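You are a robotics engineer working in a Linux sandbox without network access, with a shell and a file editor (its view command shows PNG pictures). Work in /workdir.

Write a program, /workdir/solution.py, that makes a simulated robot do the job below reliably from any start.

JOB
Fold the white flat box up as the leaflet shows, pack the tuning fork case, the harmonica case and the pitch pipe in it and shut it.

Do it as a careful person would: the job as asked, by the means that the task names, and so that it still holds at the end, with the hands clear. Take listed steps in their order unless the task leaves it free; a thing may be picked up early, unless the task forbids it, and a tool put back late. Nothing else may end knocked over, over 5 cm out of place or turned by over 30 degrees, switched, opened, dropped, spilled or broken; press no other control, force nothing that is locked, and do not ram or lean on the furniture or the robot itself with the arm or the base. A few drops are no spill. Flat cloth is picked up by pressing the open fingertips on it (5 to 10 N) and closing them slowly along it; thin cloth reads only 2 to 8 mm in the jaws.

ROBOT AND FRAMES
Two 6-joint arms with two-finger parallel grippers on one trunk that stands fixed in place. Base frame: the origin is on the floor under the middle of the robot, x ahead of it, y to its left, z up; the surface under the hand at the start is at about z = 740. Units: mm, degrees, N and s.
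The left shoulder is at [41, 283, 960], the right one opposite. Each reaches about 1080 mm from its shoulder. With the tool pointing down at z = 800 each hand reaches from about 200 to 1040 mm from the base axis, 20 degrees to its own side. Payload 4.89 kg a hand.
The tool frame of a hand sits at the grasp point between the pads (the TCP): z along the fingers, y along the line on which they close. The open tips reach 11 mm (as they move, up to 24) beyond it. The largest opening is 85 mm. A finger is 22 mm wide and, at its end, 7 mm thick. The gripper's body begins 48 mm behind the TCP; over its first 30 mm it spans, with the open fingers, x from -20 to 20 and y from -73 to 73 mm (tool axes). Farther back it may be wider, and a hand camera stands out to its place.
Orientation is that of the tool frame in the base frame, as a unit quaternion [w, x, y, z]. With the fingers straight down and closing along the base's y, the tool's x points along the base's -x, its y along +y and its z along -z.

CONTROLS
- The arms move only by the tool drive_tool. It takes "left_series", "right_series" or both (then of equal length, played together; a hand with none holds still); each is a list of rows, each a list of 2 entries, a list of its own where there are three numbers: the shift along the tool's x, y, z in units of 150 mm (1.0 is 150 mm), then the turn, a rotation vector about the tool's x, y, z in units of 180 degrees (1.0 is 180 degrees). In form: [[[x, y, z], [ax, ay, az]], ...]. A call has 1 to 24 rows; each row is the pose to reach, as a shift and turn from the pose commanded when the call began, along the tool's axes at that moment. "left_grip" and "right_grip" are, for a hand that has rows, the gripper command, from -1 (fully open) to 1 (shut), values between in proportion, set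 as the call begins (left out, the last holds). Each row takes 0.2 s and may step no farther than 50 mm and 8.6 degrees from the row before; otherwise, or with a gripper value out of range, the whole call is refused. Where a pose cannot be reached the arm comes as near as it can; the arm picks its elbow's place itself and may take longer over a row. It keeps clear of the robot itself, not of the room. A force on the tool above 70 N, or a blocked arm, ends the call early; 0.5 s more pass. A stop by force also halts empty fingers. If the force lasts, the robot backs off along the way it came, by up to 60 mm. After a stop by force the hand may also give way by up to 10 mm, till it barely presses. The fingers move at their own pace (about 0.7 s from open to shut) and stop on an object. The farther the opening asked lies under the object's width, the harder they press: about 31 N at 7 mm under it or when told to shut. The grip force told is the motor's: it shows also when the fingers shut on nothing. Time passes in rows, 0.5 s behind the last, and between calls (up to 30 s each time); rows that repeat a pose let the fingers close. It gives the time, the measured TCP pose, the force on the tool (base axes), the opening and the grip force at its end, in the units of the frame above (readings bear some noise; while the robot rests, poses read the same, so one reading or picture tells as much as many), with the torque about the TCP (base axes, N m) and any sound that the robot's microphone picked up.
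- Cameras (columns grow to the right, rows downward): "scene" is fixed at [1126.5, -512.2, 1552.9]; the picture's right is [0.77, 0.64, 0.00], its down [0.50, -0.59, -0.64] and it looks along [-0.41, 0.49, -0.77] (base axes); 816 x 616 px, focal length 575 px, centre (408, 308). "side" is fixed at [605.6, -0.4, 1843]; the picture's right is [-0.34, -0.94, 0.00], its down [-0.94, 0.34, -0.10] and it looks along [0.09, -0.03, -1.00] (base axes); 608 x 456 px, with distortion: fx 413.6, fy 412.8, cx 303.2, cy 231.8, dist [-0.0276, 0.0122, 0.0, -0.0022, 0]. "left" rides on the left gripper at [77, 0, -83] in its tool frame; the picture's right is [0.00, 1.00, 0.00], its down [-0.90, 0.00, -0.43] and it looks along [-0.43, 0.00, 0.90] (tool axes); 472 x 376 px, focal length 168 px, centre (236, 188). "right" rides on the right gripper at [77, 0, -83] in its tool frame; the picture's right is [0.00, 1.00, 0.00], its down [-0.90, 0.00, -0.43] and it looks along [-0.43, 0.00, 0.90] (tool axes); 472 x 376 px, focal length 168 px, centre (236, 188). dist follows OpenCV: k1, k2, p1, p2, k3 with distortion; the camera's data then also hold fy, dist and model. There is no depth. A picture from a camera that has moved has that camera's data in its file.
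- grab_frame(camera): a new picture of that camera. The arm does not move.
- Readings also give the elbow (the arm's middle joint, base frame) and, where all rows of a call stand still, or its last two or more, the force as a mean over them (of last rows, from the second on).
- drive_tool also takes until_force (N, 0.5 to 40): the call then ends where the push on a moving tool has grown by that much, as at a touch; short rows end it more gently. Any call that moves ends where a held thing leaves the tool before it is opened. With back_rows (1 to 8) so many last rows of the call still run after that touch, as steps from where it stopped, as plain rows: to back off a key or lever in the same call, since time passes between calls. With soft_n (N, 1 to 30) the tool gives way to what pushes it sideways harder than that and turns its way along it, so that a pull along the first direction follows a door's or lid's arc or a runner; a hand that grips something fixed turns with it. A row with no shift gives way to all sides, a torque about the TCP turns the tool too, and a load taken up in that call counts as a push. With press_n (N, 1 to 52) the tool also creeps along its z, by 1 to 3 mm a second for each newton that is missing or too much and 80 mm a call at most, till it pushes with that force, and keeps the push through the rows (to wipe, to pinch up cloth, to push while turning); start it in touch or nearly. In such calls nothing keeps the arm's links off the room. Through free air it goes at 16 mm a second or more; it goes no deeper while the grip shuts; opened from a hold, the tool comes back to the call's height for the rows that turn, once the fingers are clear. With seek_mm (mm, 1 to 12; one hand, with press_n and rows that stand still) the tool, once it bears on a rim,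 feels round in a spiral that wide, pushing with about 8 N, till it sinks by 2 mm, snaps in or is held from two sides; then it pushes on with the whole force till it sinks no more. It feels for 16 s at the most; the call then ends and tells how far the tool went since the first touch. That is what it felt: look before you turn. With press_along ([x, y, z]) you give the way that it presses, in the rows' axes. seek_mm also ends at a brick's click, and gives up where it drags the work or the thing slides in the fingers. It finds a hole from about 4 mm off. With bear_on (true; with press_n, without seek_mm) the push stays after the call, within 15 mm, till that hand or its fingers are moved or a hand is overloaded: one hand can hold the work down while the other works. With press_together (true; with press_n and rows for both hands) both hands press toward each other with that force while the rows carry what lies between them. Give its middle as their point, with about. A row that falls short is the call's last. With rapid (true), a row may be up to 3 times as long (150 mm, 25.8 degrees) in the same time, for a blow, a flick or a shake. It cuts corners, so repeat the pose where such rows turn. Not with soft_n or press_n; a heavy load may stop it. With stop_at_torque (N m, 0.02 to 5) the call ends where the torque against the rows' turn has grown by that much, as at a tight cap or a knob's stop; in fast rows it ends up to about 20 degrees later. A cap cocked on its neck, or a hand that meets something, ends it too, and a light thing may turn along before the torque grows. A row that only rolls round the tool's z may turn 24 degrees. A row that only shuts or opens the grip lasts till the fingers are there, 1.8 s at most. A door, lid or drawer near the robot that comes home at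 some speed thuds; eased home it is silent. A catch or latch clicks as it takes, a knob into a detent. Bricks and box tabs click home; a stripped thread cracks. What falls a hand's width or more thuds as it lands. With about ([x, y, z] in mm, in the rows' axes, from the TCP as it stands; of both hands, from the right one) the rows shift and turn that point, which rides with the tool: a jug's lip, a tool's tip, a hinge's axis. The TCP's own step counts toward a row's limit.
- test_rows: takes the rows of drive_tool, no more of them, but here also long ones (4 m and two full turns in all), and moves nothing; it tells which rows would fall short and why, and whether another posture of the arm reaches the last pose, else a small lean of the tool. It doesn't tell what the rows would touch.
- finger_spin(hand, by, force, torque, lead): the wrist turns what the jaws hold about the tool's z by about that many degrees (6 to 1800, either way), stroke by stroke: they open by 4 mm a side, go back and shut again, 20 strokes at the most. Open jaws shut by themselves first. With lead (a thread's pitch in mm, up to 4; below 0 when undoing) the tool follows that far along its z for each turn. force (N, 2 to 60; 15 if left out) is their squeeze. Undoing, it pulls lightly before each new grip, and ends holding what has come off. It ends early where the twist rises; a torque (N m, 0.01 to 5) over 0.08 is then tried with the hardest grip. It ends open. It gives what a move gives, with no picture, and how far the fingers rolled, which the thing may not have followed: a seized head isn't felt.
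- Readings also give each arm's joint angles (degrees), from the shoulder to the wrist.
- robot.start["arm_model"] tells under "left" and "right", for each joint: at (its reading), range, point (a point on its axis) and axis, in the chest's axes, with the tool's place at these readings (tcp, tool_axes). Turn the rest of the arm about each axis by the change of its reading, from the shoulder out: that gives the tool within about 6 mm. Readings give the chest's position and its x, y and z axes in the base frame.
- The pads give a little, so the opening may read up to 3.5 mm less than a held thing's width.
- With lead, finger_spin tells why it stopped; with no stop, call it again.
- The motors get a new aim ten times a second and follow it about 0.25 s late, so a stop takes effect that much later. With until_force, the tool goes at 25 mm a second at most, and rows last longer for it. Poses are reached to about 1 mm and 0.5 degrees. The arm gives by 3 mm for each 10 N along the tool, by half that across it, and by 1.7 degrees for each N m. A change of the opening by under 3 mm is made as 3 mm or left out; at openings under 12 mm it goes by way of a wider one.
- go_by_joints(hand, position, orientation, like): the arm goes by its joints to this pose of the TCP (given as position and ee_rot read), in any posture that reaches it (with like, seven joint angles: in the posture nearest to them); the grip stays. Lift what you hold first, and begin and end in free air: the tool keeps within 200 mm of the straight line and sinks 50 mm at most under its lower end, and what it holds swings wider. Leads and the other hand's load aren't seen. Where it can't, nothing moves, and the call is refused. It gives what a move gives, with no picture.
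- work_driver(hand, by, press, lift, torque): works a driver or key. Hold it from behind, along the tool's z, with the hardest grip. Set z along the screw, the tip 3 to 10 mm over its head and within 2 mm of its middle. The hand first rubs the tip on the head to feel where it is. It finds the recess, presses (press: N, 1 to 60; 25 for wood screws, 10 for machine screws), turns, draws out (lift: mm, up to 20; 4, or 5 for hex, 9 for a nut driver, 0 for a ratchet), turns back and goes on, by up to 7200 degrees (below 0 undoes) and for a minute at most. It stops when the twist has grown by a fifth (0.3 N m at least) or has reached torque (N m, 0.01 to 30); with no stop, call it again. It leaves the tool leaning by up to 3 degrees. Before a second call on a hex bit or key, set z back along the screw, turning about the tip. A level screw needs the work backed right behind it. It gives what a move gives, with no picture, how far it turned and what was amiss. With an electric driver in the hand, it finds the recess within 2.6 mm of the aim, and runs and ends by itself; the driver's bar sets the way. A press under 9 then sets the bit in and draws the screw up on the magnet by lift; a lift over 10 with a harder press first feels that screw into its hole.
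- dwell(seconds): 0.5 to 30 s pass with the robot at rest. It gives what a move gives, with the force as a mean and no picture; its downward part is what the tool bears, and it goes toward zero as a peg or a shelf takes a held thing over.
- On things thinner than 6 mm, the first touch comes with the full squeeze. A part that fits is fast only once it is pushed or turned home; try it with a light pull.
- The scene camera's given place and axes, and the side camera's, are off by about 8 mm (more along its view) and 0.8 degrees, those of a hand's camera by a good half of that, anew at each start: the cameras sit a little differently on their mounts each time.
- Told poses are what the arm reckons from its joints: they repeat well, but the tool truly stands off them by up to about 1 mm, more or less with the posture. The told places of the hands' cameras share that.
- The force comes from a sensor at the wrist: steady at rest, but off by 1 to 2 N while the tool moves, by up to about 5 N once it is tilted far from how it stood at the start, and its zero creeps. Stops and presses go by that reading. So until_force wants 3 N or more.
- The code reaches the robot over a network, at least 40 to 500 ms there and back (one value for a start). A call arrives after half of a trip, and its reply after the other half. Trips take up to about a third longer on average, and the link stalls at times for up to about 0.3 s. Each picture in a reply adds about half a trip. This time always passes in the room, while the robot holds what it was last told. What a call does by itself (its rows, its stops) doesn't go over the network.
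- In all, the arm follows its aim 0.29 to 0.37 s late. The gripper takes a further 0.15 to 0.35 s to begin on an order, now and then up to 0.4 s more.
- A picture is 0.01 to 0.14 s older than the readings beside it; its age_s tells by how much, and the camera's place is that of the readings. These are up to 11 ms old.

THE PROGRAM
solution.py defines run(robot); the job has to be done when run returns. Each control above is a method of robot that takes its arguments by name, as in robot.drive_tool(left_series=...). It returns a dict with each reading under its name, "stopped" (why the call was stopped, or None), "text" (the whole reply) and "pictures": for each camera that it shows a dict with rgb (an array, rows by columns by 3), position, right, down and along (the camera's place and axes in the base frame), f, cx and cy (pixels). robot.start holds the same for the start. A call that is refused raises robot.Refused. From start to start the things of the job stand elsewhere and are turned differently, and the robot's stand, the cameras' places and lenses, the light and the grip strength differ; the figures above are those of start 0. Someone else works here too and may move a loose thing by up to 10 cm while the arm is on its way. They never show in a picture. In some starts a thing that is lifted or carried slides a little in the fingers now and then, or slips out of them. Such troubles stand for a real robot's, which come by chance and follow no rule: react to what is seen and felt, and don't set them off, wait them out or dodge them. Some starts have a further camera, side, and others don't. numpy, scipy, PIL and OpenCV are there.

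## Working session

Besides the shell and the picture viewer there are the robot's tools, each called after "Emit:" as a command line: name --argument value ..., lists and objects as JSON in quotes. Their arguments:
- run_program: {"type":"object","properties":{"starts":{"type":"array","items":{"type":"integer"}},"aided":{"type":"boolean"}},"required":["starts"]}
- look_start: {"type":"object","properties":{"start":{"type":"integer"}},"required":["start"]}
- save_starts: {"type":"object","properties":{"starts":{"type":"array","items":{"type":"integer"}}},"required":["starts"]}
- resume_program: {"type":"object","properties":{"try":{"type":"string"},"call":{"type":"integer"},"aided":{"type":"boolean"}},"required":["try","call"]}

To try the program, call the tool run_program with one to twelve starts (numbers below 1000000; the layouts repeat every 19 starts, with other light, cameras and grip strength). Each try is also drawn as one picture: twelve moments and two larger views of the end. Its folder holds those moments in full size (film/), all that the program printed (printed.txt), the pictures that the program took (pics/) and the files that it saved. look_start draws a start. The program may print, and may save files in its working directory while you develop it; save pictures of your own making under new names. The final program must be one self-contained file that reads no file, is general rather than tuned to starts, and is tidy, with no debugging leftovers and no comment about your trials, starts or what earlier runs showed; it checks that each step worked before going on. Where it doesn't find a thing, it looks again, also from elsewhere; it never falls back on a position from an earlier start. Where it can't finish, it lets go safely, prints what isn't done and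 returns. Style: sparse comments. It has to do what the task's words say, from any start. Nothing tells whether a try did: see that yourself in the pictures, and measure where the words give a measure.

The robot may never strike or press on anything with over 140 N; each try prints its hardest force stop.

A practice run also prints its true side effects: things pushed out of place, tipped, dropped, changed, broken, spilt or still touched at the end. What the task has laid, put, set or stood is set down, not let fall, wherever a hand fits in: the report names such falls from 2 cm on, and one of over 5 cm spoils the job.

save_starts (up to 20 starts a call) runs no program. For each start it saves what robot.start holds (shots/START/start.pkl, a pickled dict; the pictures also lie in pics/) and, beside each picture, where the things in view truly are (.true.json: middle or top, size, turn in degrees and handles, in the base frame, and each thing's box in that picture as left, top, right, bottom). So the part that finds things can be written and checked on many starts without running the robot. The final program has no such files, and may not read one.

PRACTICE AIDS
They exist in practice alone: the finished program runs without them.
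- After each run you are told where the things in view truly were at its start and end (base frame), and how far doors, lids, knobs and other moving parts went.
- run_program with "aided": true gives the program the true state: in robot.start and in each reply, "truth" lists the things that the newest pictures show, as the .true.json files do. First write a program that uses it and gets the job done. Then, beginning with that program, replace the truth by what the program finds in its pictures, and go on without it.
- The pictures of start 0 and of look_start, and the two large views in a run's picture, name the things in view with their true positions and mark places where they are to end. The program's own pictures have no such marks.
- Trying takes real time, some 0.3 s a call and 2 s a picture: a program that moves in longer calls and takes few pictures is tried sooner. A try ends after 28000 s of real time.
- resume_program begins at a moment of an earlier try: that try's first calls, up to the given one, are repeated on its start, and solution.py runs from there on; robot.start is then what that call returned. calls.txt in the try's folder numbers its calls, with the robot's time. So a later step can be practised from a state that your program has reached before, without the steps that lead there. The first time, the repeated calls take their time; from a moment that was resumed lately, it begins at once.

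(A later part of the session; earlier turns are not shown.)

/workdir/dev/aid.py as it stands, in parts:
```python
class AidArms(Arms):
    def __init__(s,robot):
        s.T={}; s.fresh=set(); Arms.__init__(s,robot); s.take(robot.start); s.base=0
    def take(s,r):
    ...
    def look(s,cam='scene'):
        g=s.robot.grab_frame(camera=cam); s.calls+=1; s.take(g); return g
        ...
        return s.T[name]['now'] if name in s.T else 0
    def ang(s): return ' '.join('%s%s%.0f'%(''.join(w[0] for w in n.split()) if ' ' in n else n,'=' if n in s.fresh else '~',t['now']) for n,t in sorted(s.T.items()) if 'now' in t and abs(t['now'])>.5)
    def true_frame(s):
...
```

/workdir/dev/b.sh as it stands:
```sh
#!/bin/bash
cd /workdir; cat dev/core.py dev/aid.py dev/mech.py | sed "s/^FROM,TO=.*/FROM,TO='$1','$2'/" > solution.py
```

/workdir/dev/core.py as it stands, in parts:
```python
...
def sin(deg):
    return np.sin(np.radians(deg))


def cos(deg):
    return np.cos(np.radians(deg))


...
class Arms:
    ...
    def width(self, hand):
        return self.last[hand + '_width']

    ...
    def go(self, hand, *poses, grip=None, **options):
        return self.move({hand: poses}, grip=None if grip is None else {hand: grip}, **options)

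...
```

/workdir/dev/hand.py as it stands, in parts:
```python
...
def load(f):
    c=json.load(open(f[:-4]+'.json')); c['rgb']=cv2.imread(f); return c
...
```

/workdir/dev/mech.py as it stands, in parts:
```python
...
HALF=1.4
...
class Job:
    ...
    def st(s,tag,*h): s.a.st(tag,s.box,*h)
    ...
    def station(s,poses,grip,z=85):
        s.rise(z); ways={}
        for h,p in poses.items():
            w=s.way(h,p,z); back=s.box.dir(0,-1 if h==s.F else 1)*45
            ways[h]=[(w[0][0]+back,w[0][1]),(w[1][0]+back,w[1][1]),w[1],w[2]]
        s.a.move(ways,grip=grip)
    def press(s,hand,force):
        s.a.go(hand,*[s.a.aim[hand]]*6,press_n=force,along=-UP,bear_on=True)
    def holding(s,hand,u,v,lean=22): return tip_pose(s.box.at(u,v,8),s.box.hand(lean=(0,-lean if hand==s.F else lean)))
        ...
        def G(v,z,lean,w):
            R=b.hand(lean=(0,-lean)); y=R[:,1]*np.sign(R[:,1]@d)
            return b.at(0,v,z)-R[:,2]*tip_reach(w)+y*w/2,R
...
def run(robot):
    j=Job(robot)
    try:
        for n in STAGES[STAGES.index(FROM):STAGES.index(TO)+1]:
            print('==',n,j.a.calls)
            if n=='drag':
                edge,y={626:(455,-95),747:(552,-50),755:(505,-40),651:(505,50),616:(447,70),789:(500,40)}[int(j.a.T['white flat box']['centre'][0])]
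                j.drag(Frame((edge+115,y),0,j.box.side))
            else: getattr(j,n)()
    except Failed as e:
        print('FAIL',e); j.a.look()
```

```bash
cd /workdir; ls runs runs/013_start2 runs/013_start2/pics runs/013_start2/film; cat runs/013_start2/printed.txt | cut -c1-260; ls pics
```

```text
runs:
002_start0
003_start0
004_start0
005_start0
007_start0
007_start19
008_start11
008_start15
009_start11
009_start15
010_start11
010_start15
011_start15
011_start2
012_start2
013_start2

runs/013_start2:
calls.txt
film
film.png
pics
printed.txt
solution.py

runs/013_start2/film:
00_102s.png
01_109s.png
02_116s.png
03_123s.png
04_130s.png
05_137s.png
06_153s.png
07_162s.png
08_171s.png
09_179s.png
10_187s.png
11_188s.png

runs/013_start2/pics:
083_right.json
083_right.png
094_right.json
094_right.png
100_right.json
100_right.png
105_right.json
105_right.png
110_scene.json
110_scene.png
111_right.json
111_right.png
114_left.json
114_left.png
115_scene.json
115_scene.png
== front 0
edge1.3   #5 t116 l[  -0.5 -193.3   24.3] F[ -1.8 -12.7   4.4] | lbe=92 lfe=92 ls=80 rbe=92 rfe=92 rs=80 d[ 0.3 -0.5] 0.1
lifted    #6 t118 l[  -0.1 -174.    81.3] F[-0.  -5.5  1.2] | fw=23 iw=12 lbe=92 lfe=92 ls=80 rbe=92 rfe=92 rs=80 wt=13 d[ 0.6 -0.5] 0.1
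top       #7 t121 l[ -0.5 -72.8 113.2] F[ 0.1 -1.3  2.4] | fw=78 iw=11 lbe=92 lfe=92 ls=80 rbe=92 rfe=92 rs=80 wt=40 d[ 0.7 -0.5] 0.3
rest      #8 t123 l[  -0.  -164.5   84.1] F[-0.2  0.4  0.5] | fw=37 iw=1 lbe=92 lfe=92 ls=80 rbe=92 rfe=92 rs=80 wt=19 d[ 1.1 -0.5] 0.1
== bend 8
w2.9      #13 t136 l[  -0.5 -147.4   84. ] F[ 1.6 -0.6  1.5] | fw=40 iw=1 lbe=92 lfe=92 ls=80 rbe=92 rfe=92 rs=80 wt=19 d[0.  0.7] 0.0
bend      #14 t138 l[  -0.3 -110.9   91. ] F[ 1.2 -0.2  3.7] | fw=39 iw=14 lbe=92 lfe=92 ls=80 rbe=92 rfe=92 rs=80 wt=45 d[0.  0.7] 0.0
bend      #15 t139 l[ -0.3 -89.3  71.8] F[-0.5  4.2  1. ] | fw=27 iw=15 lbe=92 lfe=92 ls=80 rbe=92 rfe=92 rs=80 wt=84 d[0.  0.7] 0.0
bend      #16 t141 l[ -0.4 -81.6  54.2] F[1.1 6.6 1.6] | fw=17 iw=15 lbe=92 lfe=92 ls=80 rbe=92 rfe=92 rs=80 wt=107 d[-0.4  0.3] 0.3
back      #18 t143 l[ -0.5 -99.9  87. ] F[-1.3  3.9 -2.1] | bw=1 fw=34 iw=7 lbe=92 lfe=92 ls=80 rbe=92 rfe=92 rs=80 wt=68 d[-0.4  0.4] 0.3
rest      #20 t147 l[  0.9 -83.9 128.5] F[-0.9  0.2 -0.7] | fw=36 iw=4 lbe=92 lfe=92 ls=80 rbe=92 rfe=92 rs=80 wt=55 d[0.6 0.3] 0.3
== roll 20
near      #24 t157 l[  0.  -80.2  66.9] F[ 1.8 -2.5 -0.1] | fw=58 iw=4 lbe=92 lfe=92 ls=80 rbe=92 rfe=92 rs=80 wt=55 d[0.  0.4] 0.0
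upright   #25 t159 l[ -0.2 -53.5  66.3] F[ 2.  -3.7 -1.9] | bw=2 fw=81 iw=4 lbe=92 lfe=92 ls=80 rbe=92 rfe=92 rs=80 wt=55 d[0.  1.1] 0.0
w76 76.8  #27 t162 l[  0.2 -57.2  67.3] F[ 0.3 -2.5 -1.3] | fw=85 iw=4 lbe=92 lfe=92 ls=80 rbe=92 rfe=92 rs=80 wt=54 d[0.  1.1] 0.0
w68 68.8  #28 t163 l[  0.1 -61.3  67.5] F[-0.6 -2.6 -0.4] | fw=85 iw=4 lbe=92 lfe=93 ls=80 rbe=92 rfe=93 rs=80 wt=54 d[1.  0.7] -0.0
w61 62.4  #29 t165 l[  0.2 -62.   65.4] F[ 0.2 -2.4 -1.7] | fw=86 iw=4 lbe=92 lfe=93 ls=80 rbe=92 rfe=93 rs=80 wt=53 d[1.  0.7] -0.0
w56 57.0  #30 t167 l[  0.2 -60.2  62.1] F[ 0.7 -2.5  0.6] | fw=86 iw=4 lbe=92 lfe=94 ls=80 rbe=92 rfe=94 rs=80 wt=53 d[1.  0.7] -0.0
w52 52.8  #32 t169 l[  0.3 -59.9  56.3] F[-0.9 -2.8  2.1] | fw=86 iw=4 lbe=92 lfe=93 ls=80 rbe=92 rfe=93 rs=80 wt=52 d[1.  0.7] -0.0
w47 47.4  #33 t171 l[ -0.3 -60.3  48.8] F[ 0.6 -2.1  1.1] | fw=87 iw=4 lbe=92 lfe=95 ls=80 rbe=92 rfe=95 rs=80 wt=52 d[1.  0.7] -0.0
w41 45.4  #34 t173 l[ -0.2 -63.2  45.4] F[-2.9 -3.3  5.7] | fw=87 iw=4 lbe=92 lfe=93 ls=80 rbe=92 rfe=93 rs=80 wt=49 d[1.  0.7] -0.0
w33 45.4  #36 t175 l[ -0.2 -67.3  45.7] F[-2.  -2.5  9.2] | fw=84 iw=4 lbe=92 lfe=90 ls=80 rbe=92 rfe=92 rs=80 wt=51 d[1.  0.7] -0.0
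w25 45.4  #37 t176 l[ -0.1 -71.2  44.8] F[-0.6 -2.8 10.3] | fw=79 iw=4 lbe=92 lfe=90 ls=80 rbe=92 rfe=92 rs=80 wt=56 d[1.  0.7] -0.0
w17 45.4  #38 t177 l[  0.  -75.2  43.8] F[-1.9 -2.2  6.1] | fw=75 iw=4 lbe=92 lfe=90 ls=80 rbe=92 rfe=92 rs=80 wt=60 d[1.  0.7] -0.0
w9 45.4   #39 t178 l[ -0.1 -79.6  42.5] F[-1.2 -1.5  3.5] | fw=70 iw=5 lbe=92 lfe=90 ls=80 rbe=92 rfe=92 rs=80 wt=65 d[1.  0.7] -0.0
  ! #43 ['stopped in row 2 (left hand): the held thing left the tool; the commanded pose is now the measured one']
free      #44 t186 l[  0.1 -79.7 110.1] F[-0.6  0.1  0.4] | fw=54 iw=2 lbe=92 lfe=90 ls=80 rbe=92 rfe=92 rs=80 wt=53 d[1.6 1. ] 0.3
FAIL roll
```

View /workdir/runs/013_start2/film.png

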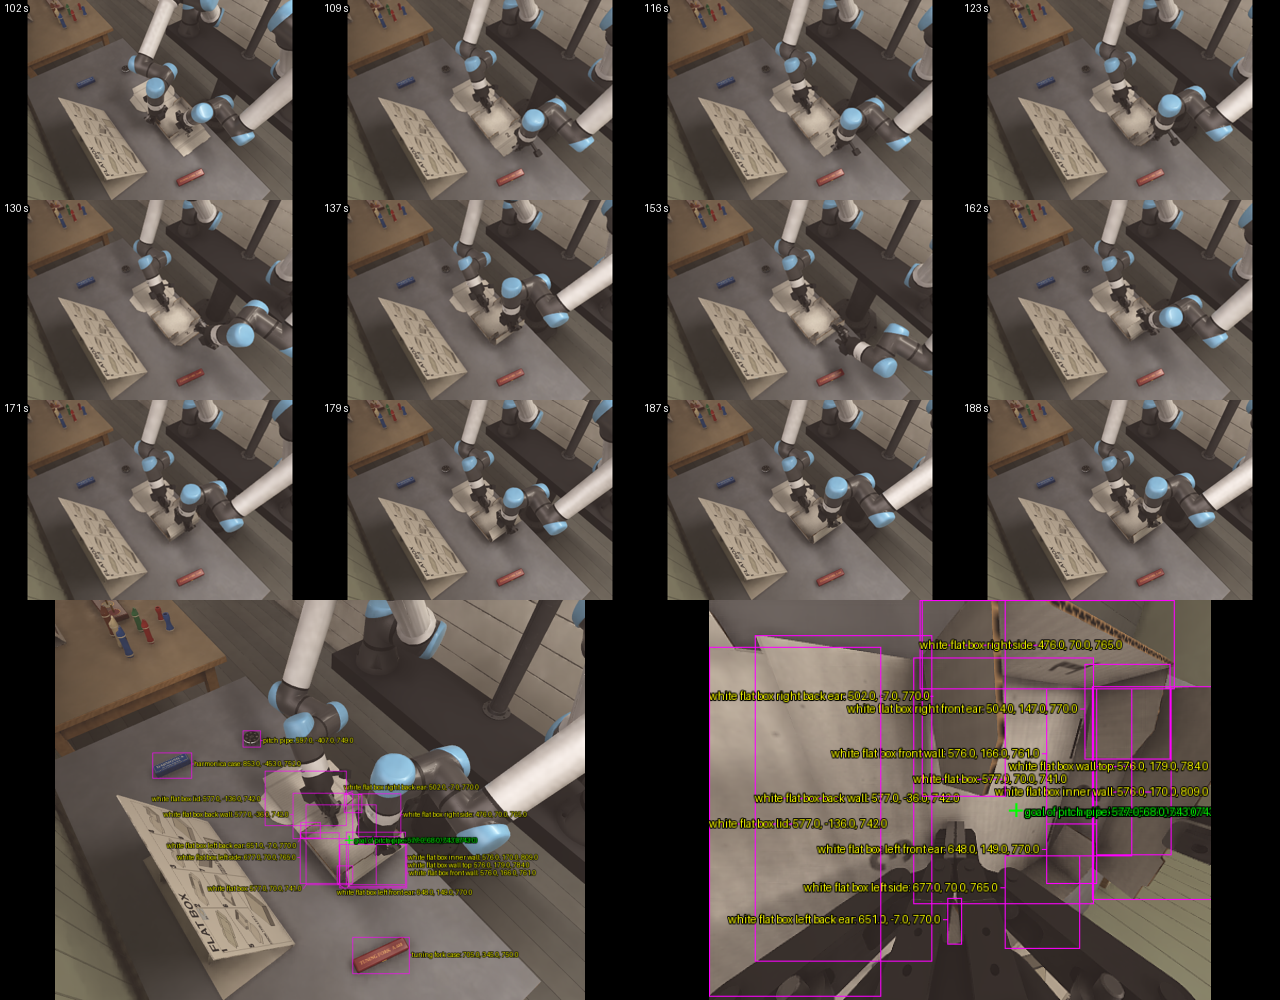

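```bash
cd /workdir; cat dev/kin.py; cat dev/mont.py; cat dev/v.py; cat dev/rect.py; cat shots/0/pics/000_scene.true.json | python3 -c "
import json,sys
d=json.load(sys.stdin)
for t in d['things']: print({k:v for k,v in t.items() if k!='box'})"
```

```text
import numpy as np, pickle
from scipy.spatial.transform import Rotation as Ro
M=pickle.load(open('/workdir/shots/0/start.pkl','rb'))['arm_model']
CH=np.array([0,0,960.]); J=[0,1,3,4,5,6]
def rod(a,t):
    K=np.array([[0,-a[2],a[1]],[a[2],0,-a[0]],[-a[1],a[0],0]]); return np.eye(3)+np.sin(t)*K+(1-np.cos(t))*K@K
class Arm:
    def __init__(s,h):
        m=M[h]; s.h=h; s.at=np.radians(m['at'])[J]; s.rng=np.radians(m['range'])[J]; s.pt=np.array(m['point'])[J]+CH
        s.ax=np.array(m['axis'])[J]; s.ax/=np.linalg.norm(s.ax,axis=1)[:,None]; s.tcp=np.array(m['tcp'])+CH; s.R0=np.array(m['tool_axes']).T; s.q=s.at.copy()
    def fk(s,q):
        R=np.eye(3); t=np.zeros(3); P=[];Ax=[]
        for i in range(6):
            P.append(R@s.pt[i]+t); Ax.append(R@s.ax[i]); Ri=rod(s.ax[i],q[i]-s.at[i]); t=t+R@(s.pt[i]-Ri@s.pt[i]); R=R@Ri
        return R@s.tcp+t,R@s.R0,np.array(P),np.array(Ax)
    def ik(s,p,R,q=None,it=40):
        q=(s.q if q is None else q).copy()
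        for _ in range(it):
            a,B,P,Ax=s.fk(q); e=np.r_[p-a,300*Ro.from_matrix(R@B.T).as_rotvec()]
            if np.linalg.norm(e)<.05: break
            Jm=np.r_[np.cross(Ax,a-P).T,300*Ax.T]; d=Jm.T@np.linalg.solve(Jm@Jm.T+25*np.eye(6),e)
            q=np.clip(q+d*min(1,.3/np.abs(d).max()),s.rng[:,0],s.rng[:,1])
        return q,np.linalg.norm(e)
    def spheres(s,q,w=0):
        p,R,P,Ax=s.fk(q); L=hand_spheres(w); S=[np.r_[p+R@l[:3],l[3]] for l in L]
        def cap(a,b,r,n):
            for t in np.linspace(0,1,n): S.append(np.r_[a+(b-a)*t,r])
        z=R[:,2]; w3=p-242*z
        cap(p-140*z,p-260*z,42,5); cap(w3,P[4],42,3); 
        d=(P[4]-w3)/100; cap(P[4],P[4]+d*15,42,2); e=P[3]-P[4]; e/=np.linalg.norm(e); cap(P[4],P[3]+e*15,44,5); cap(P[3],P[2],45,10); cap(P[2],P[1],65,8)
        return np.array(S)
def hand_spheres(w):
    yo=37.6-(85-w)/2; tip=11+np.sqrt(57.1**2-yo**2)-43.3; L=[]
    for sg in (1,-1):
        for x in (-7,7):
            for z in (4,14,24): L.append((x,sg*(w/2+3.5),tip-z,4))
        L+= [(0,sg*(w/2+8),tip-38,14),(0,sg*(w/2+17),tip-52,15),(0,sg*(w/4+35),tip/2-56,16),(0,sg*(47+w/20),-62,18),(0,sg*20,-60,20)]
    L+=[(0,0,-100,38),(0,0,-125,38),(-38,12,-90,19),(-38,-12,-90,19),(-38,12,-112,19),(-38,-12,-112,19),(80,0,-97,21),(55,0,-115,12)]
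    return np.array(L)
NH=len(hand_spheres(0))
def gap(a,b):
    d=np.linalg.norm(a[:,None,:3]-b[None,:,:3],axis=2)-a[:,None,3]-b[None,:,3]; i=np.unravel_index(d.argmin(),d.shape); return d.min(),i
if __name__=='__main__':
    D=np.diag([-1.,1,-1]); A=Arm('right')
    for name,R in [('down',D),('side20',Ro.from_euler('x',20,degrees=True).as_matrix()@D),('side35',Ro.from_euler('x',35,degrees=True).as_matrix()@D),('fwd10',Ro.from_euler('y',-10,degrees=True).as_matrix()@D),('fwd20',Ro.from_euler('y',-20,degrees=True).as_matrix()@D),('back15',Ro.from_euler('y',15,degrees=True).as_matrix()@D)]:
        out=[]
        for y in (-400,-300,-200,-100,0,100,200):
            q=A.at.copy(); best=0
            for x in range(600,1150,5):
                q,e=A.ik(np.array([x,y,741.])-24*R[:,2],R,q)
                if e>.5 or np.degrees(q[2])<18: break
                best=x
            out.append(best)
        print(name,out)
import cv2, numpy as np, sys
def mont(ims, cols, scale=1.0):
    h=max(i.shape[0] for i in ims); w=max(i.shape[1] for i in ims)
    rows=(len(ims)+cols-1)//cols
    M=np.zeros((rows*h,cols*w,3),np.uint8)
    for k,i in enumerate(ims):
        M[(k//cols)*h:(k//cols)*h+i.shape[0],(k%cols)*w:(k%cols)*w+i.shape[1]]=i
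    return cv2.resize(M,None,fx=scale,fy=scale,interpolation=cv2.INTER_AREA if scale<1 else cv2.INTER_CUBIC)
import sys,glob,os,json; sys.path.insert(0,'/workdir/dev')
from mont import *
# usage: v.py run cam x0 y0 x1 y1 scale cols [from to]
run=sorted(glob.glob('/workdir/runs/*'))[-1] if sys.argv[1]=='-' else glob.glob('/workdir/runs/%03d_*'%int(sys.argv[1]))[0]
cam=sys.argv[2]; x0,y0,x1,y1=map(int,sys.argv[3:7]); sc=float(sys.argv[7]); cols=int(sys.argv[8])
fs=sorted(glob.glob(run+'/pics/*_%s.png'%cam))
if len(sys.argv)>9: fs=fs[int(sys.argv[9]):(int(sys.argv[10]) if len(sys.argv)>10 else None)]
ims=[]
for f in fs:
    i=cv2.imread(f)[y0:y1,x0:x1]; i=cv2.resize(i,None,fx=sc,fy=sc,interpolation=cv2.INTER_CUBIC if sc>=1 else cv2.INTER_AREA)
    cv2.putText(i,os.path.basename(f)[:-4],(3,14),0,0.5,(0,255,255),1); ims.append(i)
cv2.imwrite('/workdir/dev/m1.png',mont(ims,cols))
print(run,len(fs))
import numpy as np,cv2,pickle,json,sys
sys.path.insert(0,'/workdir/dev')
from mont import mont
def project(cam,P):
    d=P-np.array(cam['position']); z=d@np.array(cam['along']); x=d@np.array(cam['right'])/z; y=d@np.array(cam['down'])/z
    if 'dist' in cam:
        k1,k2,p1,p2,k3=cam['dist']; r2=x*x+y*y; k=1+r2*(k1+r2*(k2+r2*k3))
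        x,y=x*k+2*p1*x*y+p2*(r2+2*x*x),y*k+p1*(r2+2*y*y)+2*p2*x*y
    return np.stack([np.where(z>1,cam['f']*x+cam['cx']-.5,-99),cam.get('fy',cam['f'])*y+cam['cy']-.5],-1)
def warp(cam,P):
    q=project(cam,P).astype(np.float32); return cv2.remap(cam['rgb'],q[...,0],q[...,1],cv2.INTER_CUBIC)
if __name__=='__main__':
    ims=[]
    for s in range(19):
        d=pickle.load(open(f'shots/{s}/start.pkl','rb'))
        X,Y=np.meshgrid(np.arange(1300,380,-3.),np.arange(750,-750,-3.),indexing='ij')
        im=warp(d['pictures']['side'],np.stack([X,Y,X*0+740],-1))[...,::-1].copy()
        for x in range(400,1300,100):
            r=int((1300-x)/3); cv2.line(im,(0,r),(25,r),(0,255,255)); cv2.line(im,(245,r),(255,r),(0,0,255)); cv2.putText(im,str(x),(26,r+4),0,.35,(0,255,255))
        cv2.putText(im,str(s),(440,30),0,1,(0,255,255),2); ims.append(im)
    cv2.imwrite('dev/m1.png',mont(ims,4))
    poses=json.load(open('dev/poses.json')); acc=[]
    for s in range(19):
        d=pickle.load(open(f'shots/{s}/start.pkl','rb')); c,a=poses[str(s)]
        U,Vv=np.meshgrid(np.arange(-160,160,1/3),np.arange(-200,340,1/3),indexing='ij')
        P=np.stack([c[0]+U*np.cos(a)-Vv*np.sin(a),c[1]+U*np.sin(a)+Vv*np.cos(a),U*0+743],-1)
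        if s in (1,3,4,6,7,8,11,15,16,0): acc.append(cv2.cvtColor(warp(d['pictures']['scene'],P),cv2.COLOR_RGB2GRAY).astype(np.float32))
    ref=acc[2]; out=[]
    for a in acc:
        W=np.eye(3,dtype=np.float32)
        sm=lambda i,s: cv2.GaussianBlur(i,(0,0),s)
        try:
            for sg in (12,3): _,W=cv2.findTransformECC(sm(ref,sg),sm(a,sg),W,cv2.MOTION_HOMOGRAPHY,(3,40,1e-5),None,1)
            out.append((cv2.warpPerspective(a,W,a.shape[::-1],flags=cv2.WARP_INVERSE_MAP|cv2.INTER_CUBIC),W))
        except Exception as e: print('skip')
    m=np.mean([o for o,_ in out],0); W=np.mean([w for _,w in out],0)
    m=cv2.warpPerspective(m,W,m.shape[::-1],flags=cv2.INTER_CUBIC); np.save('dev/blank.npy',m)
    im=cv2.cvtColor(np.clip((m-80)*1.9,0,255).astype(np.uint8),cv2.COLOR_GRAY2BGR)
    for v in range(-200,340,20): cv2.line(im,((v+200)*3,0),((v+200)*3,960),(255,120,0),1) if v%100==0 else cv2.line(im,((v+200)*3,0),((v+200)*3,15),(255,120,0),1); cv2.putText(im,str(v),((v+200)*3-10,28),0,.4,(0,255,255))
    for u in range(-160,160,20): cv2.line(im,(0,(u+160)*3),(1620 if u%100==0 else 15,(u+160)*3),(255,120,0),1); cv2.putText(im,str(u),(16,(u+160)*3+4),0,.4,(0,255,255))
    cv2.imwrite('dev/m2.png',im)
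{'name': 'white flat box', 'centre': [808.0, -11.0, 741.0], 'size': [193.0, 163.0, 3.0], 'yaw': 2.0, 'tilt': 0, 'foot_top_z': [740.0, 743.0]}
{'name': 'tuning fork case', 'centre': [805.0, 409.0, 750.0], 'size': [132.0, 30.0, 20.0], 'yaw': 58.0, 'tilt': 0, 'foot_top_z': [740.0, 760.0]}
{'name': 'white flat box inside', 'top': [808.0, -9.0, 743.0], 'size': [166.0, 126.0], 'yaw': 2.0}
{'name': 'harmonica case', 'centre': [864.0, -349.0, 752.0], 'size': [108.0, 34.0, 24.0], 'yaw': -27.0, 'tilt': 0, 'foot_top_z': [740.0, 764.0]}
{'name': 'pitch pipe', 'centre': [667.0, -214.0, 749.0], 'size': [54.0, 54.0, 18.0], 'yaw': 57.0, 'tilt': 0, 'foot_top_z': [740.0, 758.0]}
{'name': 'white flat box left lid wing', 'centre': [689.0, 194.0, 741.0], 'handles': [[675.0, 204.0, 741.0]], 'moves': 'turns', 'axis': [-0.04, 1.0, 0.0], 'pivot': [708.0, 191.0, 741.0], 'now': 0.0, 'shut_open': [90.0, 0.0]}
{'name': 'white flat box left back ear', 'centre': [683.0, 89.0, 741.0], 'handles': [[692.0, 110.0, 741.0]], 'moves': 'turns', 'axis': [1.0, 0.04, 0.0], 'pivot': [684.0, 62.0, 741.0], 'now': 0.0, 'shut_open': [90.0, 0.0]}
{'name': 'white flat box lid', 'centre': [800.0, 195.0, 741.0], 'moves': 'turns', 'axis': [1.0, 0.04, 0.0], 'pivot': [803.0, 118.0, 741.0], 'now': 0.0, 'shut_open': [90.0, 0.0]}
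{'name': 'white flat box lid flap', 'centre': [796.0, 291.0, 741.0], 'handles': [[795.0, 303.0, 741.0]], 'moves': 'turns', 'axis': [1.0, 0.04, 0.0], 'pivot': [796.0, 271.0, 741.0], 'now': 0.0, 'shut_open': [90.0, 0.0]}
{'name': 'white flat box back wall', 'centre': [804.0, 95.0, 741.0], 'moves': 'turns', 'axis': [1.0, 0.04, 0.0], 'pivot': [805.0, 70.0, 741.0], 'now': -0.0, 'shut_open': [90.0, 0.0]}
{'name': 'white flat box left front ear', 'centre': [692.0, -123.0, 741.0], 'handles': [[703.0, -146.0, 741.0]], 'moves': 'turns', 'axis': [-1.0, -0.04, 0.0], 'pivot': [690.0, -94.0, 741.0], 'now': -0.0, 'shut_open': [90.0, 0.0]}
{'name': 'white flat box left side', 'centre': [688.0, -16.0, 741.0], 'moves': 'turns', 'axis': [-0.04, 1.0, 0.0], 'pivot': [712.0, -15.0, 741.0], 'now': 0.0, 'shut_open': [90.0, 0.0]}
{'name': 'white flat box inner wall', 'centre': [815.0, -171.0, 741.0], 'handles': [[815.0, -187.0, 741.0]], 'moves': 'turns', 'axis': [-1.0, -0.04, 0.0], 'pivot': [814.0, -147.0, 741.0], 'now': 0.0, 'shut_open': [90.0, 0.0]}
{'name': 'white flat box wall top', 'centre': [814.0, -144.0, 741.0], 'moves': 'turns', 'axis': [-1.0, -0.04, 0.0], 'pivot': [814.0, -141.0, 741.0], 'now': -0.0, 'shut_open': [90.0, 0.0]}
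{'name': 'white flat box front wall', 'centre': [813.0, -117.0, 741.0], 'moves': 'turns', 'axis': [-1.0, -0.04, 0.0], 'pivot': [812.0, -93.0, 741.0], 'now': -0.0, 'shut_open': [90.0, 0.0]}
{'name': 'white flat box right lid wing', 'centre': [910.0, 203.0, 741.0], 'handles': [[923.0, 214.0, 741.0]], 'moves': 'turns', 'axis': [0.04, -1.0, 0.0], 'pivot': [892.0, 199.0, 741.0], 'now': 0.0, 'shut_open': [90.0, 0.0]}
```

```bash
cd /workdir; for r in 011_start2 012_start2 011_start15; do echo "--- $r"; grep -A14 -E "^== (front|roll)" runs/$r/printed.txt | sed 's/lbe=[-0-9]* //; s/rbe=[-0-9]* //; s/lbe~[-0-9]* //; s/rbe~[-0-9]* //' | cut -c1-150 | tail -16; done; sed -n '/def roll/,/def wings/p' runs/012_start2/solution.py; head -c 600 runs/013_start2/calls.txt; sed -n 60,68p runs/013_start2/calls.txt | cut -c1-150
```

```text
--- 011_start2
top       #51 t123 l[ -0.1 -71.3 111. ] F[-0.4 -1.2  2.5] | fw=81 iw=12 lfe=92 ls=80 rfe=92 rs=80 wt=37 d[ 0.7 -0.5] 0.3
rest      #52 t125 l[   0.5 -164.    81.4] F[-0.3 -0.1  0.1] | fw=39 iw=4 lfe=92 ls=80 rfe=92 rs=80 wt=18 d[ 1.1 -0.5] 0.1
== roll 52
near      #56 t137 l[  -0.5 -113.8   58.2] F[ 0.7 -1.9  2.9] | fw=86 iw=4 lfe=92 ls=80 rfe=92 rs=80 wt=22 d[-0.4  0.7] 0.3
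upright   #58 t139 l[  0.1 -87.5  69.7] F[-0.3 -3.   2.3] | fw=93 iw=8 lfe=108 ls=80 rfe=108 rs=80 wt=30 d[-0.4  0.7] 0.3
26        #61 t143 l[  0.2 -73.4  69.1] F[ 1.2 -1.6  4.9] | fw=95 iw=13 lfe=119 ls=78 rfe=123 rs=79 wt=55 d[0.  0.3] 0.0
0         #62 t146 l[  0.3 -61.7  60.3] F[ 0.9 -3.7  5.9] | fw=94 iw=12 lfe=121 ls=81 rfe=122 rs=82 wt=66 d[0.  0.3] 0.0
w32 41.6  #65 t149 l[  0.9 -66.6  53.5] F[ 0.7 -3.8  9.5] | fw=93 iw=10 lfe=113 ls=81 rfe=114 rs=82 wt=64 d[0.  0.3] 0.0
  ! #66 ['stopped in row 2 (left hand): the held thing left the tool; the commanded pose is now the measured one']
w23 43.5  #66 t151 l[  0.9 -69.1  46.9] F[ 0.5 -1.7  3.5] | fw=89 iw=11 lfe=108 ls=84 rfe=108 rs=84 wt=74 d[0.3 0.3] -0.1
  ! #67 ['stopped in row 2 (left hand): the held thing left the tool; the commanded pose is now the measured one']
w15 44.5  #67 t153 l[  1.1 -73.6  43.1] F[ 0.1 -0.1  4.4] | fw=83 iw=10 lfe=100 ls=87 rfe=100 rs=87 wt=83 d[0.3 0.3] -0.1
w9 45.1   #68 t154 l[  1.1 -77.7  40.6] F[1.1 1.1 6.6] | fw=78 iw=11 lfe=95 ls=88 rfe=94 rs=88 wt=90 d[0.5 0.3] 0.0
  ! #72 ['stopped in row 2 (left hand): the held thing left the tool; the commanded pose is now the measured one']
free      #74 t163 l[ -0.3 -79.1 107.2] F[-0.5 -0.1  0. ] | fw=55 iw=4 lfe=92 ls=83 rfe=92 rs=84 wt=52 d[0.6 0.3] 0.3
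FAIL roll
--- 012_start2
rest      #15 t135 l[  0.9 -70.6 132.8] F[-0.3  0.3 -0.4] | fw=53 iw=22 lfe=92 ls=82 rfe=92 rs=82 wt=27 d[ 1.7 -0.2] 0.3
== roll 16
near      #20 t147 l[  0.8 -79.7  63. ] F[ 1.  -1.2  0.4] | fw=56 iw=22 lfe=92 ls=82 rfe=92 rs=82 wt=27 d[-0.6  0.4] -0.3
upright   #21 t149 l[  0.7 -58.6  58.6] F[ 0.6 -2.5 -0.6] | fw=78 iw=22 lfe=92 ls=82 rfe=92 rs=82 wt=27 d[0.  0.4] 0.0
w72 73.0  #24 t152 l[  0.8 -64.3  58.4] F[ 0.9 -2.6  0.9] | fw=80 iw=22 lfe=92 ls=82 rfe=92 rs=82 wt=27 d[0.  0.4] 0.0
w66 67.2  #25 t154 l[  0.6 -66.   57.3] F[ 1.5 -2.3  0.3] | fw=80 iw=22 lfe=92 ls=82 rfe=92 rs=82 wt=27 d[0.  0.4] 0.0
w61 62.1  #26 t155 l[  0.5 -65.9  54.5] F[ 1.5 -2.5 -0.3] | fw=80 iw=22 lfe=92 ls=82 rfe=92 rs=82 wt=27 d[0.  0.4] 0.0
w56 57.0  #27 t157 l[  0.3 -66.2  50.8] F[ 0.9 -2.6  1.4] | fw=80 iw=22 lfe=92 ls=82 rfe=92 rs=82 wt=27 d[0.  0.7] 0.0
w50 50.9  #29 t159 l[  0.7 -67.7  47.8] F[-0.6 -3.3  0.8] | fw=79 iw=22 lfe=92 ls=82 rfe=92 rs=82 wt=27 d[0.  0.7] 0.0
w44 45.1  #30 t161 l[  0.9 -70.1  45.9] F[-0.4 -8.3  2.5] | fw=76 iw=24 lfe=92 ls=82 rfe=92 rs=82 wt=27 d[0.1 0.7] 0.2
w37 41.6  #31 t163 l[  0.7 -72.   45.9] F[-1.3 -4.2  4.6] | fw=78 iw=25 lfe=92 ls=82 rfe=92 rs=82 wt=20 d[1.  0.7] -0.0
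w30 37.8  #33 t165 l[  1.  -74.   46.1] F[-1.5 -2.6  8.8] | fw=79 iw=23 lfe=92 ls=82 rfe=92 rs=82 wt=19 d[1.  0.7] -0.0
w23 36.5  #34 t166 l[  1.1 -75.1  45.2] F[-2.9 -3.7 10.9] | fw=79 iw=26 lfe=92 ls=82 rfe=92 rs=82 wt=18 d[1.  0.7] -0.0
w16 36.5  #35 t168 l[  1.1 -77.5  43.7] F[-2.3 -3.8 11.5] | fw=77 iw=28 lfe=92 ls=82 rfe=92 rs=82 wt=22 d[1.  0.7] -0.0
w9 35.8   #36 t169 l[  1.1 -79.3  43.3] F[-2.3 -3.2 10.8] | fw=75 iw=29 lfe=92 ls=82 rfe=92 rs=82 wt=24 d[1.  0.7] -0.0
free      #42 t174 l[  1.4 -78.7 109.1] F[-0.9 -0.4  0. ] | fw=60 iw=22 lfe=92 ls=82 rfe=92 rs=82 wt=26 d[1.  0.7] -0.0
--- 011_start15
edge1.0   #57 t136 r[   1.6 -193.6   23.8] F[ -0.  -14.7   6. ] | fw=1 lfe=92 ls=79 rfe=92 rs=79 wt=-1 d[ 1.1 -0.4] -0.5
lifted    #58 t139 r[   2.  -172.9   81.7] F[ 1.  -6.5  3. ] | fw=25 iw=12 lfe=92 ls=79 rfe=92 rs=79 wt=13 d[ 1.5 -0.1] -0.2
top       #59 t142 r[ -1.  -71.  111.4] F[-0.1 -2.3  1.3] | fw=93 iw=6 lfe=103 ls=79 rfe=104 rs=79 wt=21 d[ 1.5 -0.1] -0.2
rest      #60 t144 r[   0.1 -164.7   81.2] F[-0.6  0.3  0.7] | fw=45 iw=1 lfe=92 ls=79 rfe=92 rs=79 wt=11 d[ 1.5 -0.1] -0.2
== roll 60
near      #64 t155 r[  -0.6 -115.1   58.2] F[ 0.6 -2.  -0.9] | fw=88 iw=1 lfe=92 ls=79 rfe=92 rs=79 wt=12 d[-0.4  0.3] -0.2
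upright   #66 t157 r[ -0.8 -87.9  69.4] F[ 0.2 -3.2 -2. ] | fw=94 iw=3 lfe=113 ls=78 rfe=114 rs=79 wt=17 d[-0.4  0.3] -0.2
26        #69 t161 r[ -0.  -73.9  69.7] F[-0.6 -2.5  4.8] | fw=96 iw=9 lfe=122 ls=77 rfe=126 rs=78 wt=27 d[-0.4  0.3] -0.2
0         #70 t163 r[  0.4 -61.2  59.5] F[ 0.8 -1.9  5.6] | fw=98 iw=12 lfe=130 ls=74 rfe=140 rs=77 wt=44 d[-0.4  0.3] -0.2
w32 41.6  #73 t165 r[  0.1 -66.3  59.6] F[-3.4 -1.6 22.6] | fw=92 iw=14 lfe=113 ls=72 rfe=109 rs=76 wt=49 d[0.  0.3] 0.0
w23 43.3  #74 t166 r[  0.6 -69.3  55.6] F[-4.4 -0.6 27.7] | fw=88 iw=15 lfe=110 ls=73 rfe=106 rs=76 wt=57 d[0.  0.3] 0.0
w15 44.3  #75 t167 r[  0.7 -74.4  52.1] F[-5.1 -1.  27.9] | fw=81 iw=15 lfe=107 ls=75 rfe=102 rs=77 wt=66 d[0.3 0.3] 0.1
w9 44.3   #76 t168 r[  0.5 -77.7  51.4] F[-5.  -2.  24.8] | fw=77 iw=15 lfe=104 ls=75 rfe=100 rs=78 wt=70 d[0.4 0.3] -0.1
  ! #80 ['stopped in row 2 (right hand): the held thing left the tool; the commanded pose is now the measured one']
free      #82 t172 r[ -0.9 -78.3 109.1] F[-0.1 -0.2  0.2] | fw=63 iw=2 lfe=92 ls=75 rfe=92 rs=78 wt=40 d[0.6 0.2] -0.2
FAIL roll
    def roll(s):
        a,b,F=s.a,s.box,s.F; d=b.dir(0,1)
        def G(v,z,lean,w):
            R=b.hand(lean=(0,-lean)); y=R[:,1]*np.sign(R[:,1]@d)
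            return b.at(0,v,z)-R[:,2]*tip_reach(w)+y*w/2,R
        s.station({s.L:s.holding(s.L,0,62,32),F:G(-160,50,58,84)},{s.L:0,F:84},z=100); s.press(s.L,30)
        a.go(F,G(-112,22,58,84),G(-96,24,52,84),step=10); s.st('near',F)
        a.go(F,G(-85,26,36,84),step=5,turn=4); s.st('upright',F); a.look('scene'); a.look(s.L)
        for t,w,z in ((34,72,26),(31,66,26),(26,61,25),(21,56,23),(17,50,21),(14,44,20),(11,37,19),(8,30,18),(4,23,17),(0,16,16),(0,9,16)):
            a.go(F,G(-84.5 if w>12 else -83,z,t,w),grip=w if w>9 else 0); s.st('w%d %.1f'%(w,a.width(F)),F)
            if w in (56,37): a.look(s.L)
        a.look('scene'); a.look(s.L)
        a.go(F,a.aim[F],grip=30); a.go(F,a.shifted(F,UP*70)); a.look('scene'); a.look(s.F); s.st('free',F); s.relocate()
        if not DRY and a.angle('inner wall')<70: raise Failed('roll')
    def wings(s):
1 2.4 s drive_tool
2 4.5 s drive_tool
3 7.8 s drive_tool
4 9.2 s drive_tool
5 10.5 s drive_tool
6 13.4 s drive_tool
7 15.5 s drive_tool
8 17.2 s drive_tool
9 19.4 s drive_tool
10 22.1 s drive_tool
11 25.6 s drive_tool
12 28.4 s drive_tool
13 29.9 s drive_tool
14 33.2 s drive_tool
15 35.4 s drive_tool
16 37.3 s drive_tool
17 39.4 s drive_tool
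18 42.1 s drive_tool
19 45.6 s drive_tool
20 47.7 s drive_tool
21 49.3 s drive_tool
22 53.4 s drive_tool
23 55.5 s drive_tool
24 59.1 s drive_tool
25 61.0 s drive_tool
26 62.6 s drive_tool
27 64.1 s drive_tool
28 67.4 s drive_tool
29 70.9 s drive_tool
30 760 140.9 s drive_tool
61 141.2 s grab_frame
62 143.3 s drive_tool
63 144.9 s drive_tool
64 146.8 s drive_tool
65 148.4 s drive_tool
66 152.5 s drive_tool
67 154.6 s drive_tool
68 157.3 s drive_tool
```

```bash
cd /workdir; sed -n '/def front/,/def roll/p' runs/012_start2/solution.py; sed -n '1,/== roll/p' runs/012_start2/printed.txt | sed 's/lbe=[-0-9]* //; s/rbe=[-0-9]* //; s/lbe~[-0-9]* //; s/rbe~[-0-9]* //' | cut -c1-150
```

```text
    def front(s):
        a,b,F=s.a,s.box,s.F; d=b.dir(0,1)
        s.fold(F,'front wall',b.at(0,-81.5),d,102.1,s.holding(s.L,0,52,30),N=14,top=90,curl=.8,below=13,back=False)
        R=a.aim[F][1]; P=lambda v,z: tip_pose(b.at(0,v,z),R,0,d)
        for way in ([(-73,88),(-63,85),(-54,79)],[(-47,72),(-41,65)],[(-32,58),(-22,52)],[(-20,44),(-21,37)],[(-23,31),(-26,26)]):
            a.go(F,*[P(*q) for q in way],step=6); s.st('%d %d'%way[-1],F)
        a.look('scene'); a.look(s.L)
        a.go(F,P(-22,45),P(-32,75),P(-60,110),step=10); a.angle('inner wall'); s.st('rest',F); a.look(s.L); s.relocate()
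    def roll(s):
== front 0
edge0.9   #5 t116 l[  -1.4 -193.7   24.1] F[ -2.2 -12.1   7.3] | lfe=92 ls=80 rfe=92 rs=80 d[ 0.3 -0.5] 0.1
lifted    #6 t119 l[  -1.3 -175.2   78.7] F[ 0.2 -5.7  1.3] | fw=20 iw=13 lfe=92 ls=80 rfe=92 rs=80 wt=14 d[ 0.6 -0.5] 0.1
top       #7 t121 l[ -0.2 -92.  115.2] F[-0.  -1.8  1.9] | fw=68 iw=12 lfe=92 ls=80 rfe=92 rs=80 wt=37 d[ 0.7 -0.5] 0.3
-54 79    #8 t123 l[  0.3 -64.6 103.2] F[-0.3 -1.7  3.4] | fw=92 iw=10 lfe=97 ls=80 rfe=97 rs=80 wt=34 d[ 1.1 -0.5] 0.1
-41 65    #9 t125 l[  0.3 -52.2  88.8] F[-0.7 -3.   3.3] | fw=94 iw=12 lfe=118 ls=79 rfe=118 rs=79 wt=54 d[ 1.1 -0.5] 0.1
-22 52    #10 t127 l[  1.6 -35.5  82.6] F[-0.  -8.7 16.9] | fw=95 iw=33 lfe=120 ls=79 rfe=125 rs=79 wt=47 d[ 1.1 -0.5] 0.1
-21 37    #11 t128 l[  1.6 -35.2  78.8] F[ -7.6 -15.1  44.8] | fw=95 iw=45 lfe=120 ls=80 rfe=125 rs=80 wt=41 d[ 1.4 -0.2] -0.0
-26 26    #12 t130 l[  1.5 -35.5  77.5] F[-10.3  -3.8  64.7] | fw=94 iw=45 lfe=121 ls=81 rfe=125 rs=81 wt=42 d[ 1.4 -0.2] -0.0
rest      #15 t135 l[  0.9 -70.6 132.8] F[-0.3  0.3 -0.4] | fw=53 iw=22 lfe=92 ls=82 rfe=92 rs=82 wt=27 d[ 1.7 -0.2] 0.3
== roll 16
```

```bash
cd /workdir; python3 - <<'E'
import re
s=open('dev/mech.py').read()
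i=s.index("        s.station({s.L:s.holding(s.L,0,62,32),F:G("); j=s.index("        a.look('scene'); a.look(s.L)\n        a.go(F,a.aim[F],grip=30)")
s=s[:i]+'''        arc=lambda fw,r=27: (-81.5-r*cos(fw)-HALF*sin(fw),HALF+r*sin(fw)-HALF*cos(fw))
        s.station({s.L:s.holding(s.L,0,62,32),F:G(-165,40,58,84)},{s.L:0,F:84},z=125); s.press(s.L,30)
        a.go(F,G(-125,16,58,84),*[G(*arc(fw),58,84) for fw in (36,50,62,74,82,87)],step=12); s.st('upright',F)
        plan=((58,68,28),(56,60,28),(50,53,28),(44,47,28),(38,41,28),(32,36,27),(26,31,26),(19,26,25),(12,21,23),(6,16,20),(0,11,16))
        for k,(t,w,z) in enumerate(plan):
            if k==0: a.go(F,G(-84.3,z,t,w))
            a.go(F,G(-84.3,z,t,plan[min(k+1,len(plan)-1)][1]),grip=w-1); s.st('w%d %.1f'%(w,a.width(F)),F)
            if w in (41,31): a.look(s.L)
        a.go(F,a.aim[F],grip=0); s.st('w %.1f'%a.width(F),F)
'''+s[j:]
open('dev/mech.py','w').write(s)
s=open('dev/aid.py').read()
s=s.replace("if 'now' in t and abs(t['now'])>.5)","if 'now' in t and abs(t['now'])>.5 and (n in s.show or not s.show))").replace("s.T={}; s.fresh","s.show=(); s.T={}; s.fresh")
open('dev/aid.py','w').write(s)
s=open('dev/mech.py').read()
s=s.replace("            print('==',n,j.a.calls)\n","""            print('==',n,j.a.calls)
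            j.a.show=('front wall','wall top','inner wall','left side','right side','left front ear','right front ear') if n in('front','bend','roll') else ()
""")
open('dev/mech.py','w').write(s)
E
dev/b.sh roll roll; python3 dev/mock.py 2
```

```text
start 2
 time 24 calls 24
```

Emit:
resume_program --try "013_start2" --call 64 --aided true

```text
start 2: the program ran to its end; ended at 182 s after 25 calls; force stops 0; side effects: music carton is still touched; picture: runs/014_start2/film.png
truly, at the start (base frame, mm): white flat box middle [616.0, 74.0, 741.0], turned 179.0 degrees; tuning fork case middle [705.0, 345.0, 750.0], turned 167.0 degrees; white flat box inside top [616.0, 72.0, 743.0], turned 179.0 degrees; harmonica case middle [853.0, -453.0, 752.0], turned 176.0 degrees; pitch pipe middle [597.0, -407.0, 749.0], turned 2.0 degrees; white flat box lid flap middle [611.0, -229.0, 741.0], turned to 0.0 degrees (shut 90.0, open 0.0); white flat box lid middle [613.0, -133.0, 741.0], turned to 0.0 degrees (shut 90.0, open 0.0); white flat box left lid wing middle [723.0, -138.0, 741.0], turned to 0.0 degrees (shut 90.0, open 0.0); white flat box inner wall middle [618.0, 234.0, 741.0], turned to 0.0 degrees (shut 90.0, open 0.0); white flat box wall top middle [618.0, 207.0, 741.0], turned to -0.0 degrees (shut 90.0, open 0.0); white flat box right lid wing middle [502.0, -134.0, 741.0], turned to 0.0 degrees (shut 90.0, open 0.0); white flat box front wall middle [618.0, 179.0, 741.0], turned to -0.0 degrees (shut 90.0, open 0.0); white flat box left front ear middle [738.0, 179.0, 741.0], turned to -0.0 degrees (shut 90.0, open 0.0); white flat box back wall middle [614.0, -32.0, 741.0], turned to -0.0 degrees (shut 90.0, open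 0.0); white flat box left back ear middle [735.0, -34.0, 741.0], turned to 0.0 degrees (shut 90.0, open 0.0); white flat box right front ear middle [497.0, 183.0, 741.0], turned to -0.0 degrees (shut 90.0, open 0.0)
truly, at the end (base frame, mm): white flat box middle [574.0, 71.0, 741.0], turned -179.0 degrees; tuning fork case middle [705.0, 345.0, 750.0], turned 167.0 degrees; white flat box inside top [575.0, 69.0, 743.0], turned -179.0 degrees; harmonica case middle [853.0, -453.0, 752.0], turned 176.0 degrees; pitch pipe middle [597.0, -407.0, 749.0], turned 2.0 degrees; white flat box back wall middle [576.0, -35.0, 742.0], turned to 0.4 degrees (shut 90.0, open 0.0); white flat box inner wall middle [573.0, 185.0, 802.0], turned to 5.8 degrees (shut 90.0, open 0.0); white flat box left back ear middle [648.0, -6.0, 769.0], turned to 91.7 degrees (shut 90.0, open 0.0); white flat box right back ear middle [504.0, -8.0, 768.0], turned to 92.1 degrees (shut 90.0, open 0.0); white flat box wall top middle [573.0, 189.0, 775.0], turned to 55.5 degrees (shut 90.0, open 0.0); white flat box front wall middle [573.0, 171.0, 757.0], turned to 38.9 degrees (shut 90.0, open 0.0); white flat box left front ear middle [644.0, 149.0, 769.0], turned to 92.0 degrees (shut 90.0, open 0.0); white flat box right front ear middle [503.0, 146.0, 768.0], turned to 92.5 degrees (shut 90.0, open 0.0); white flat box left side middle [674.0, 72.0, 765.0], turned to 83.0 degrees (shut 90.0, open 0.0); white flat box right side middle [475.0, 69.0, 766.0], turned to 84.0 degrees (shut 90.0, open 0.0); white flat box lid middle [578.0, -136.0, 742.0], turned to -0.4 degrees (shut 90.0, open 0.0)
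truly, parts that move: white flat box lid flap turns from 90 (shut) to 0 (open) degrees: 0 at the start, 0 to 0 on the way, 0 at the end; white flat box lid turns from 90 (shut) to 0 (open) degrees: 0 at the start, -0.4 to 0 on the way, -0.4 at the end; white flat box left lid wing turns from 90 (shut) to 0 (open) degrees: 0 at the start, 0 to 0.1 on the way, 0.1 at the end; white flat box inner wall turns from 90 (shut) to 0 (open) degrees: 0 at the start, 0 to 17.7 on the way, 5.8 at the end; white flat box wall top turns from 90 (shut) to 0 (open) degrees: -0 at the start, -0 to 107.2 on the way, 55.5 at the end; white flat box right lid wing turns from 90 (shut) to 0 (open) degrees: 0 at the start, 0 to 0 on the way, 0 at the end; white flat box front wall turns from 90 (shut) to 0 (open) degrees: -0 at the start, -0 to 78.3 on the way, 38.9 at the end; white flat box left front ear turns from 90 (shut) to 0 (open) degrees: -0 at the start, -0 to 110.3 on the way, 92 at the end
== roll 0
upright   #4 t158 l[ -0.4 -73.8  71. ] F[ 1.5 -4.8  2.1] | fw=77 iw=4 lfe=92 ls=80 rfe=92 rs=80 wt=55 d[0.  0.4] 0.0
w68 67.5  #6 t161 l[ -0.2 -85.7  64.5] F[ 2.5 -2.6  1. ] | fw=72 iw=4 lfe=92 ls=80 rfe=92 rs=80 wt=55 d[0.  0.4] 0.0
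w60 63.7  #7 t162 l[  0.1 -89.9  62.1] F[ 0.2 -8.2  1.5] | fw=63 iw=4 lfe=92 ls=80 rfe=92 rs=80 wt=63 d[0.  0.1] 0.0
w53 60.2  #8 t164 l[  0.3 -89.6  59.8] F[ 1.  -9.9  1.1] | fw=58 iw=6 lfe=92 ls=80 rfe=92 rs=80 wt=74 d[0.  1.1] 0.0
w47 57.3  #9 t166 l[  0.3 -88.6  58.5] F[ 1.6 -8.6  1.3] | fw=56 iw=7 lfe=92 ls=80 rfe=92 rs=80 wt=82 d[0.  1.1] 0.0
w41 53.8  #10 t168 l[  0.4 -88.1  57.7] F[ 3.3 -7.9  0.5] | fw=52 iw=8 lfe=92 ls=80 rfe=92 rs=80 wt=91 d[0.  1.1] 0.0
w36 53.8  #12 t169 l[  0.3 -84.3  55.6] F[ 4.2 -1.7  0.8] | fw=56 iw=9 lfe=93 ls=80 rfe=93 rs=80 wt=92 d[0.  1.1] 0.0
w31 53.1  #13 t170 l[ -0.1 -82.   53.2] F[4.2 4.2 0.4] | fw=59 iw=11 lfe=99 ls=82 rfe=99 rs=82 wt=94 d[0.3 0.7] 0.3
w26 53.1  #15 t172 l[ -0.1 -80.8  51.3] F[ 1.5  4.7 -0.1] | fw=59 iw=12 lfe=104 ls=88 rfe=104 rs=88 wt=99 d[0.  1.1] 0.0
w21 53.8  #16 t173 l[  0.3 -80.   50.4] F[-0.7  3.9  3.5] | fw=61 iw=17 lfe=110 ls=88 rfe=110 rs=88 wt=95 d[0.3 0.4] 0.3
w16 53.1  #17 t174 l[  0.3 -79.8  48.3] F[0.1 6.7 5.6] | fw=61 iw=17 lfe=110 ls=88 rfe=111 rs=88 wt=94 d[0.3 0.4] 0.3
w11 52.8  #18 t175 l[  0.2 -79.5  45.2] F[-1.  -0.3 10. ] | fw=61 iw=18 lfe=110 ls=88 rfe=110 rs=88 wt=94 d[0.3 0.4] 0.3
w 52.8    #19 t176 l[  0.2 -79.6  45.1] F[-1.  -0.3  9.5] | fw=61 iw=18 lfe=109 ls=88 rfe=110 rs=88 wt=94 d[0.3 0.4] 0.3
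  ! #23 ['stopped in row 2 (left hand): the held thing left the tool; the commanded pose is now the measured one']
free      #24 t181 l[ -0.5 -79.1 110.8] F[ 0.2  0.1 -0.5] | fw=39 iw=6 lfe=92 ls=83 rfe=92 rs=84 wt=56 d[-0.6  0.4] 1.1
FAIL roll
```

```bash
cd /workdir; ls runs/014_start2/pics; python3 dev/v.py 14 right 0 0 472 376 1.4 2
```

```text
101_right.json
101_right.png
104_right.json
104_right.png
111_scene.json
111_scene.png
112_right.json
112_right.png
115_left.json
115_left.png
116_scene.json
116_scene.png
/workdir/runs/014_start2 3
```

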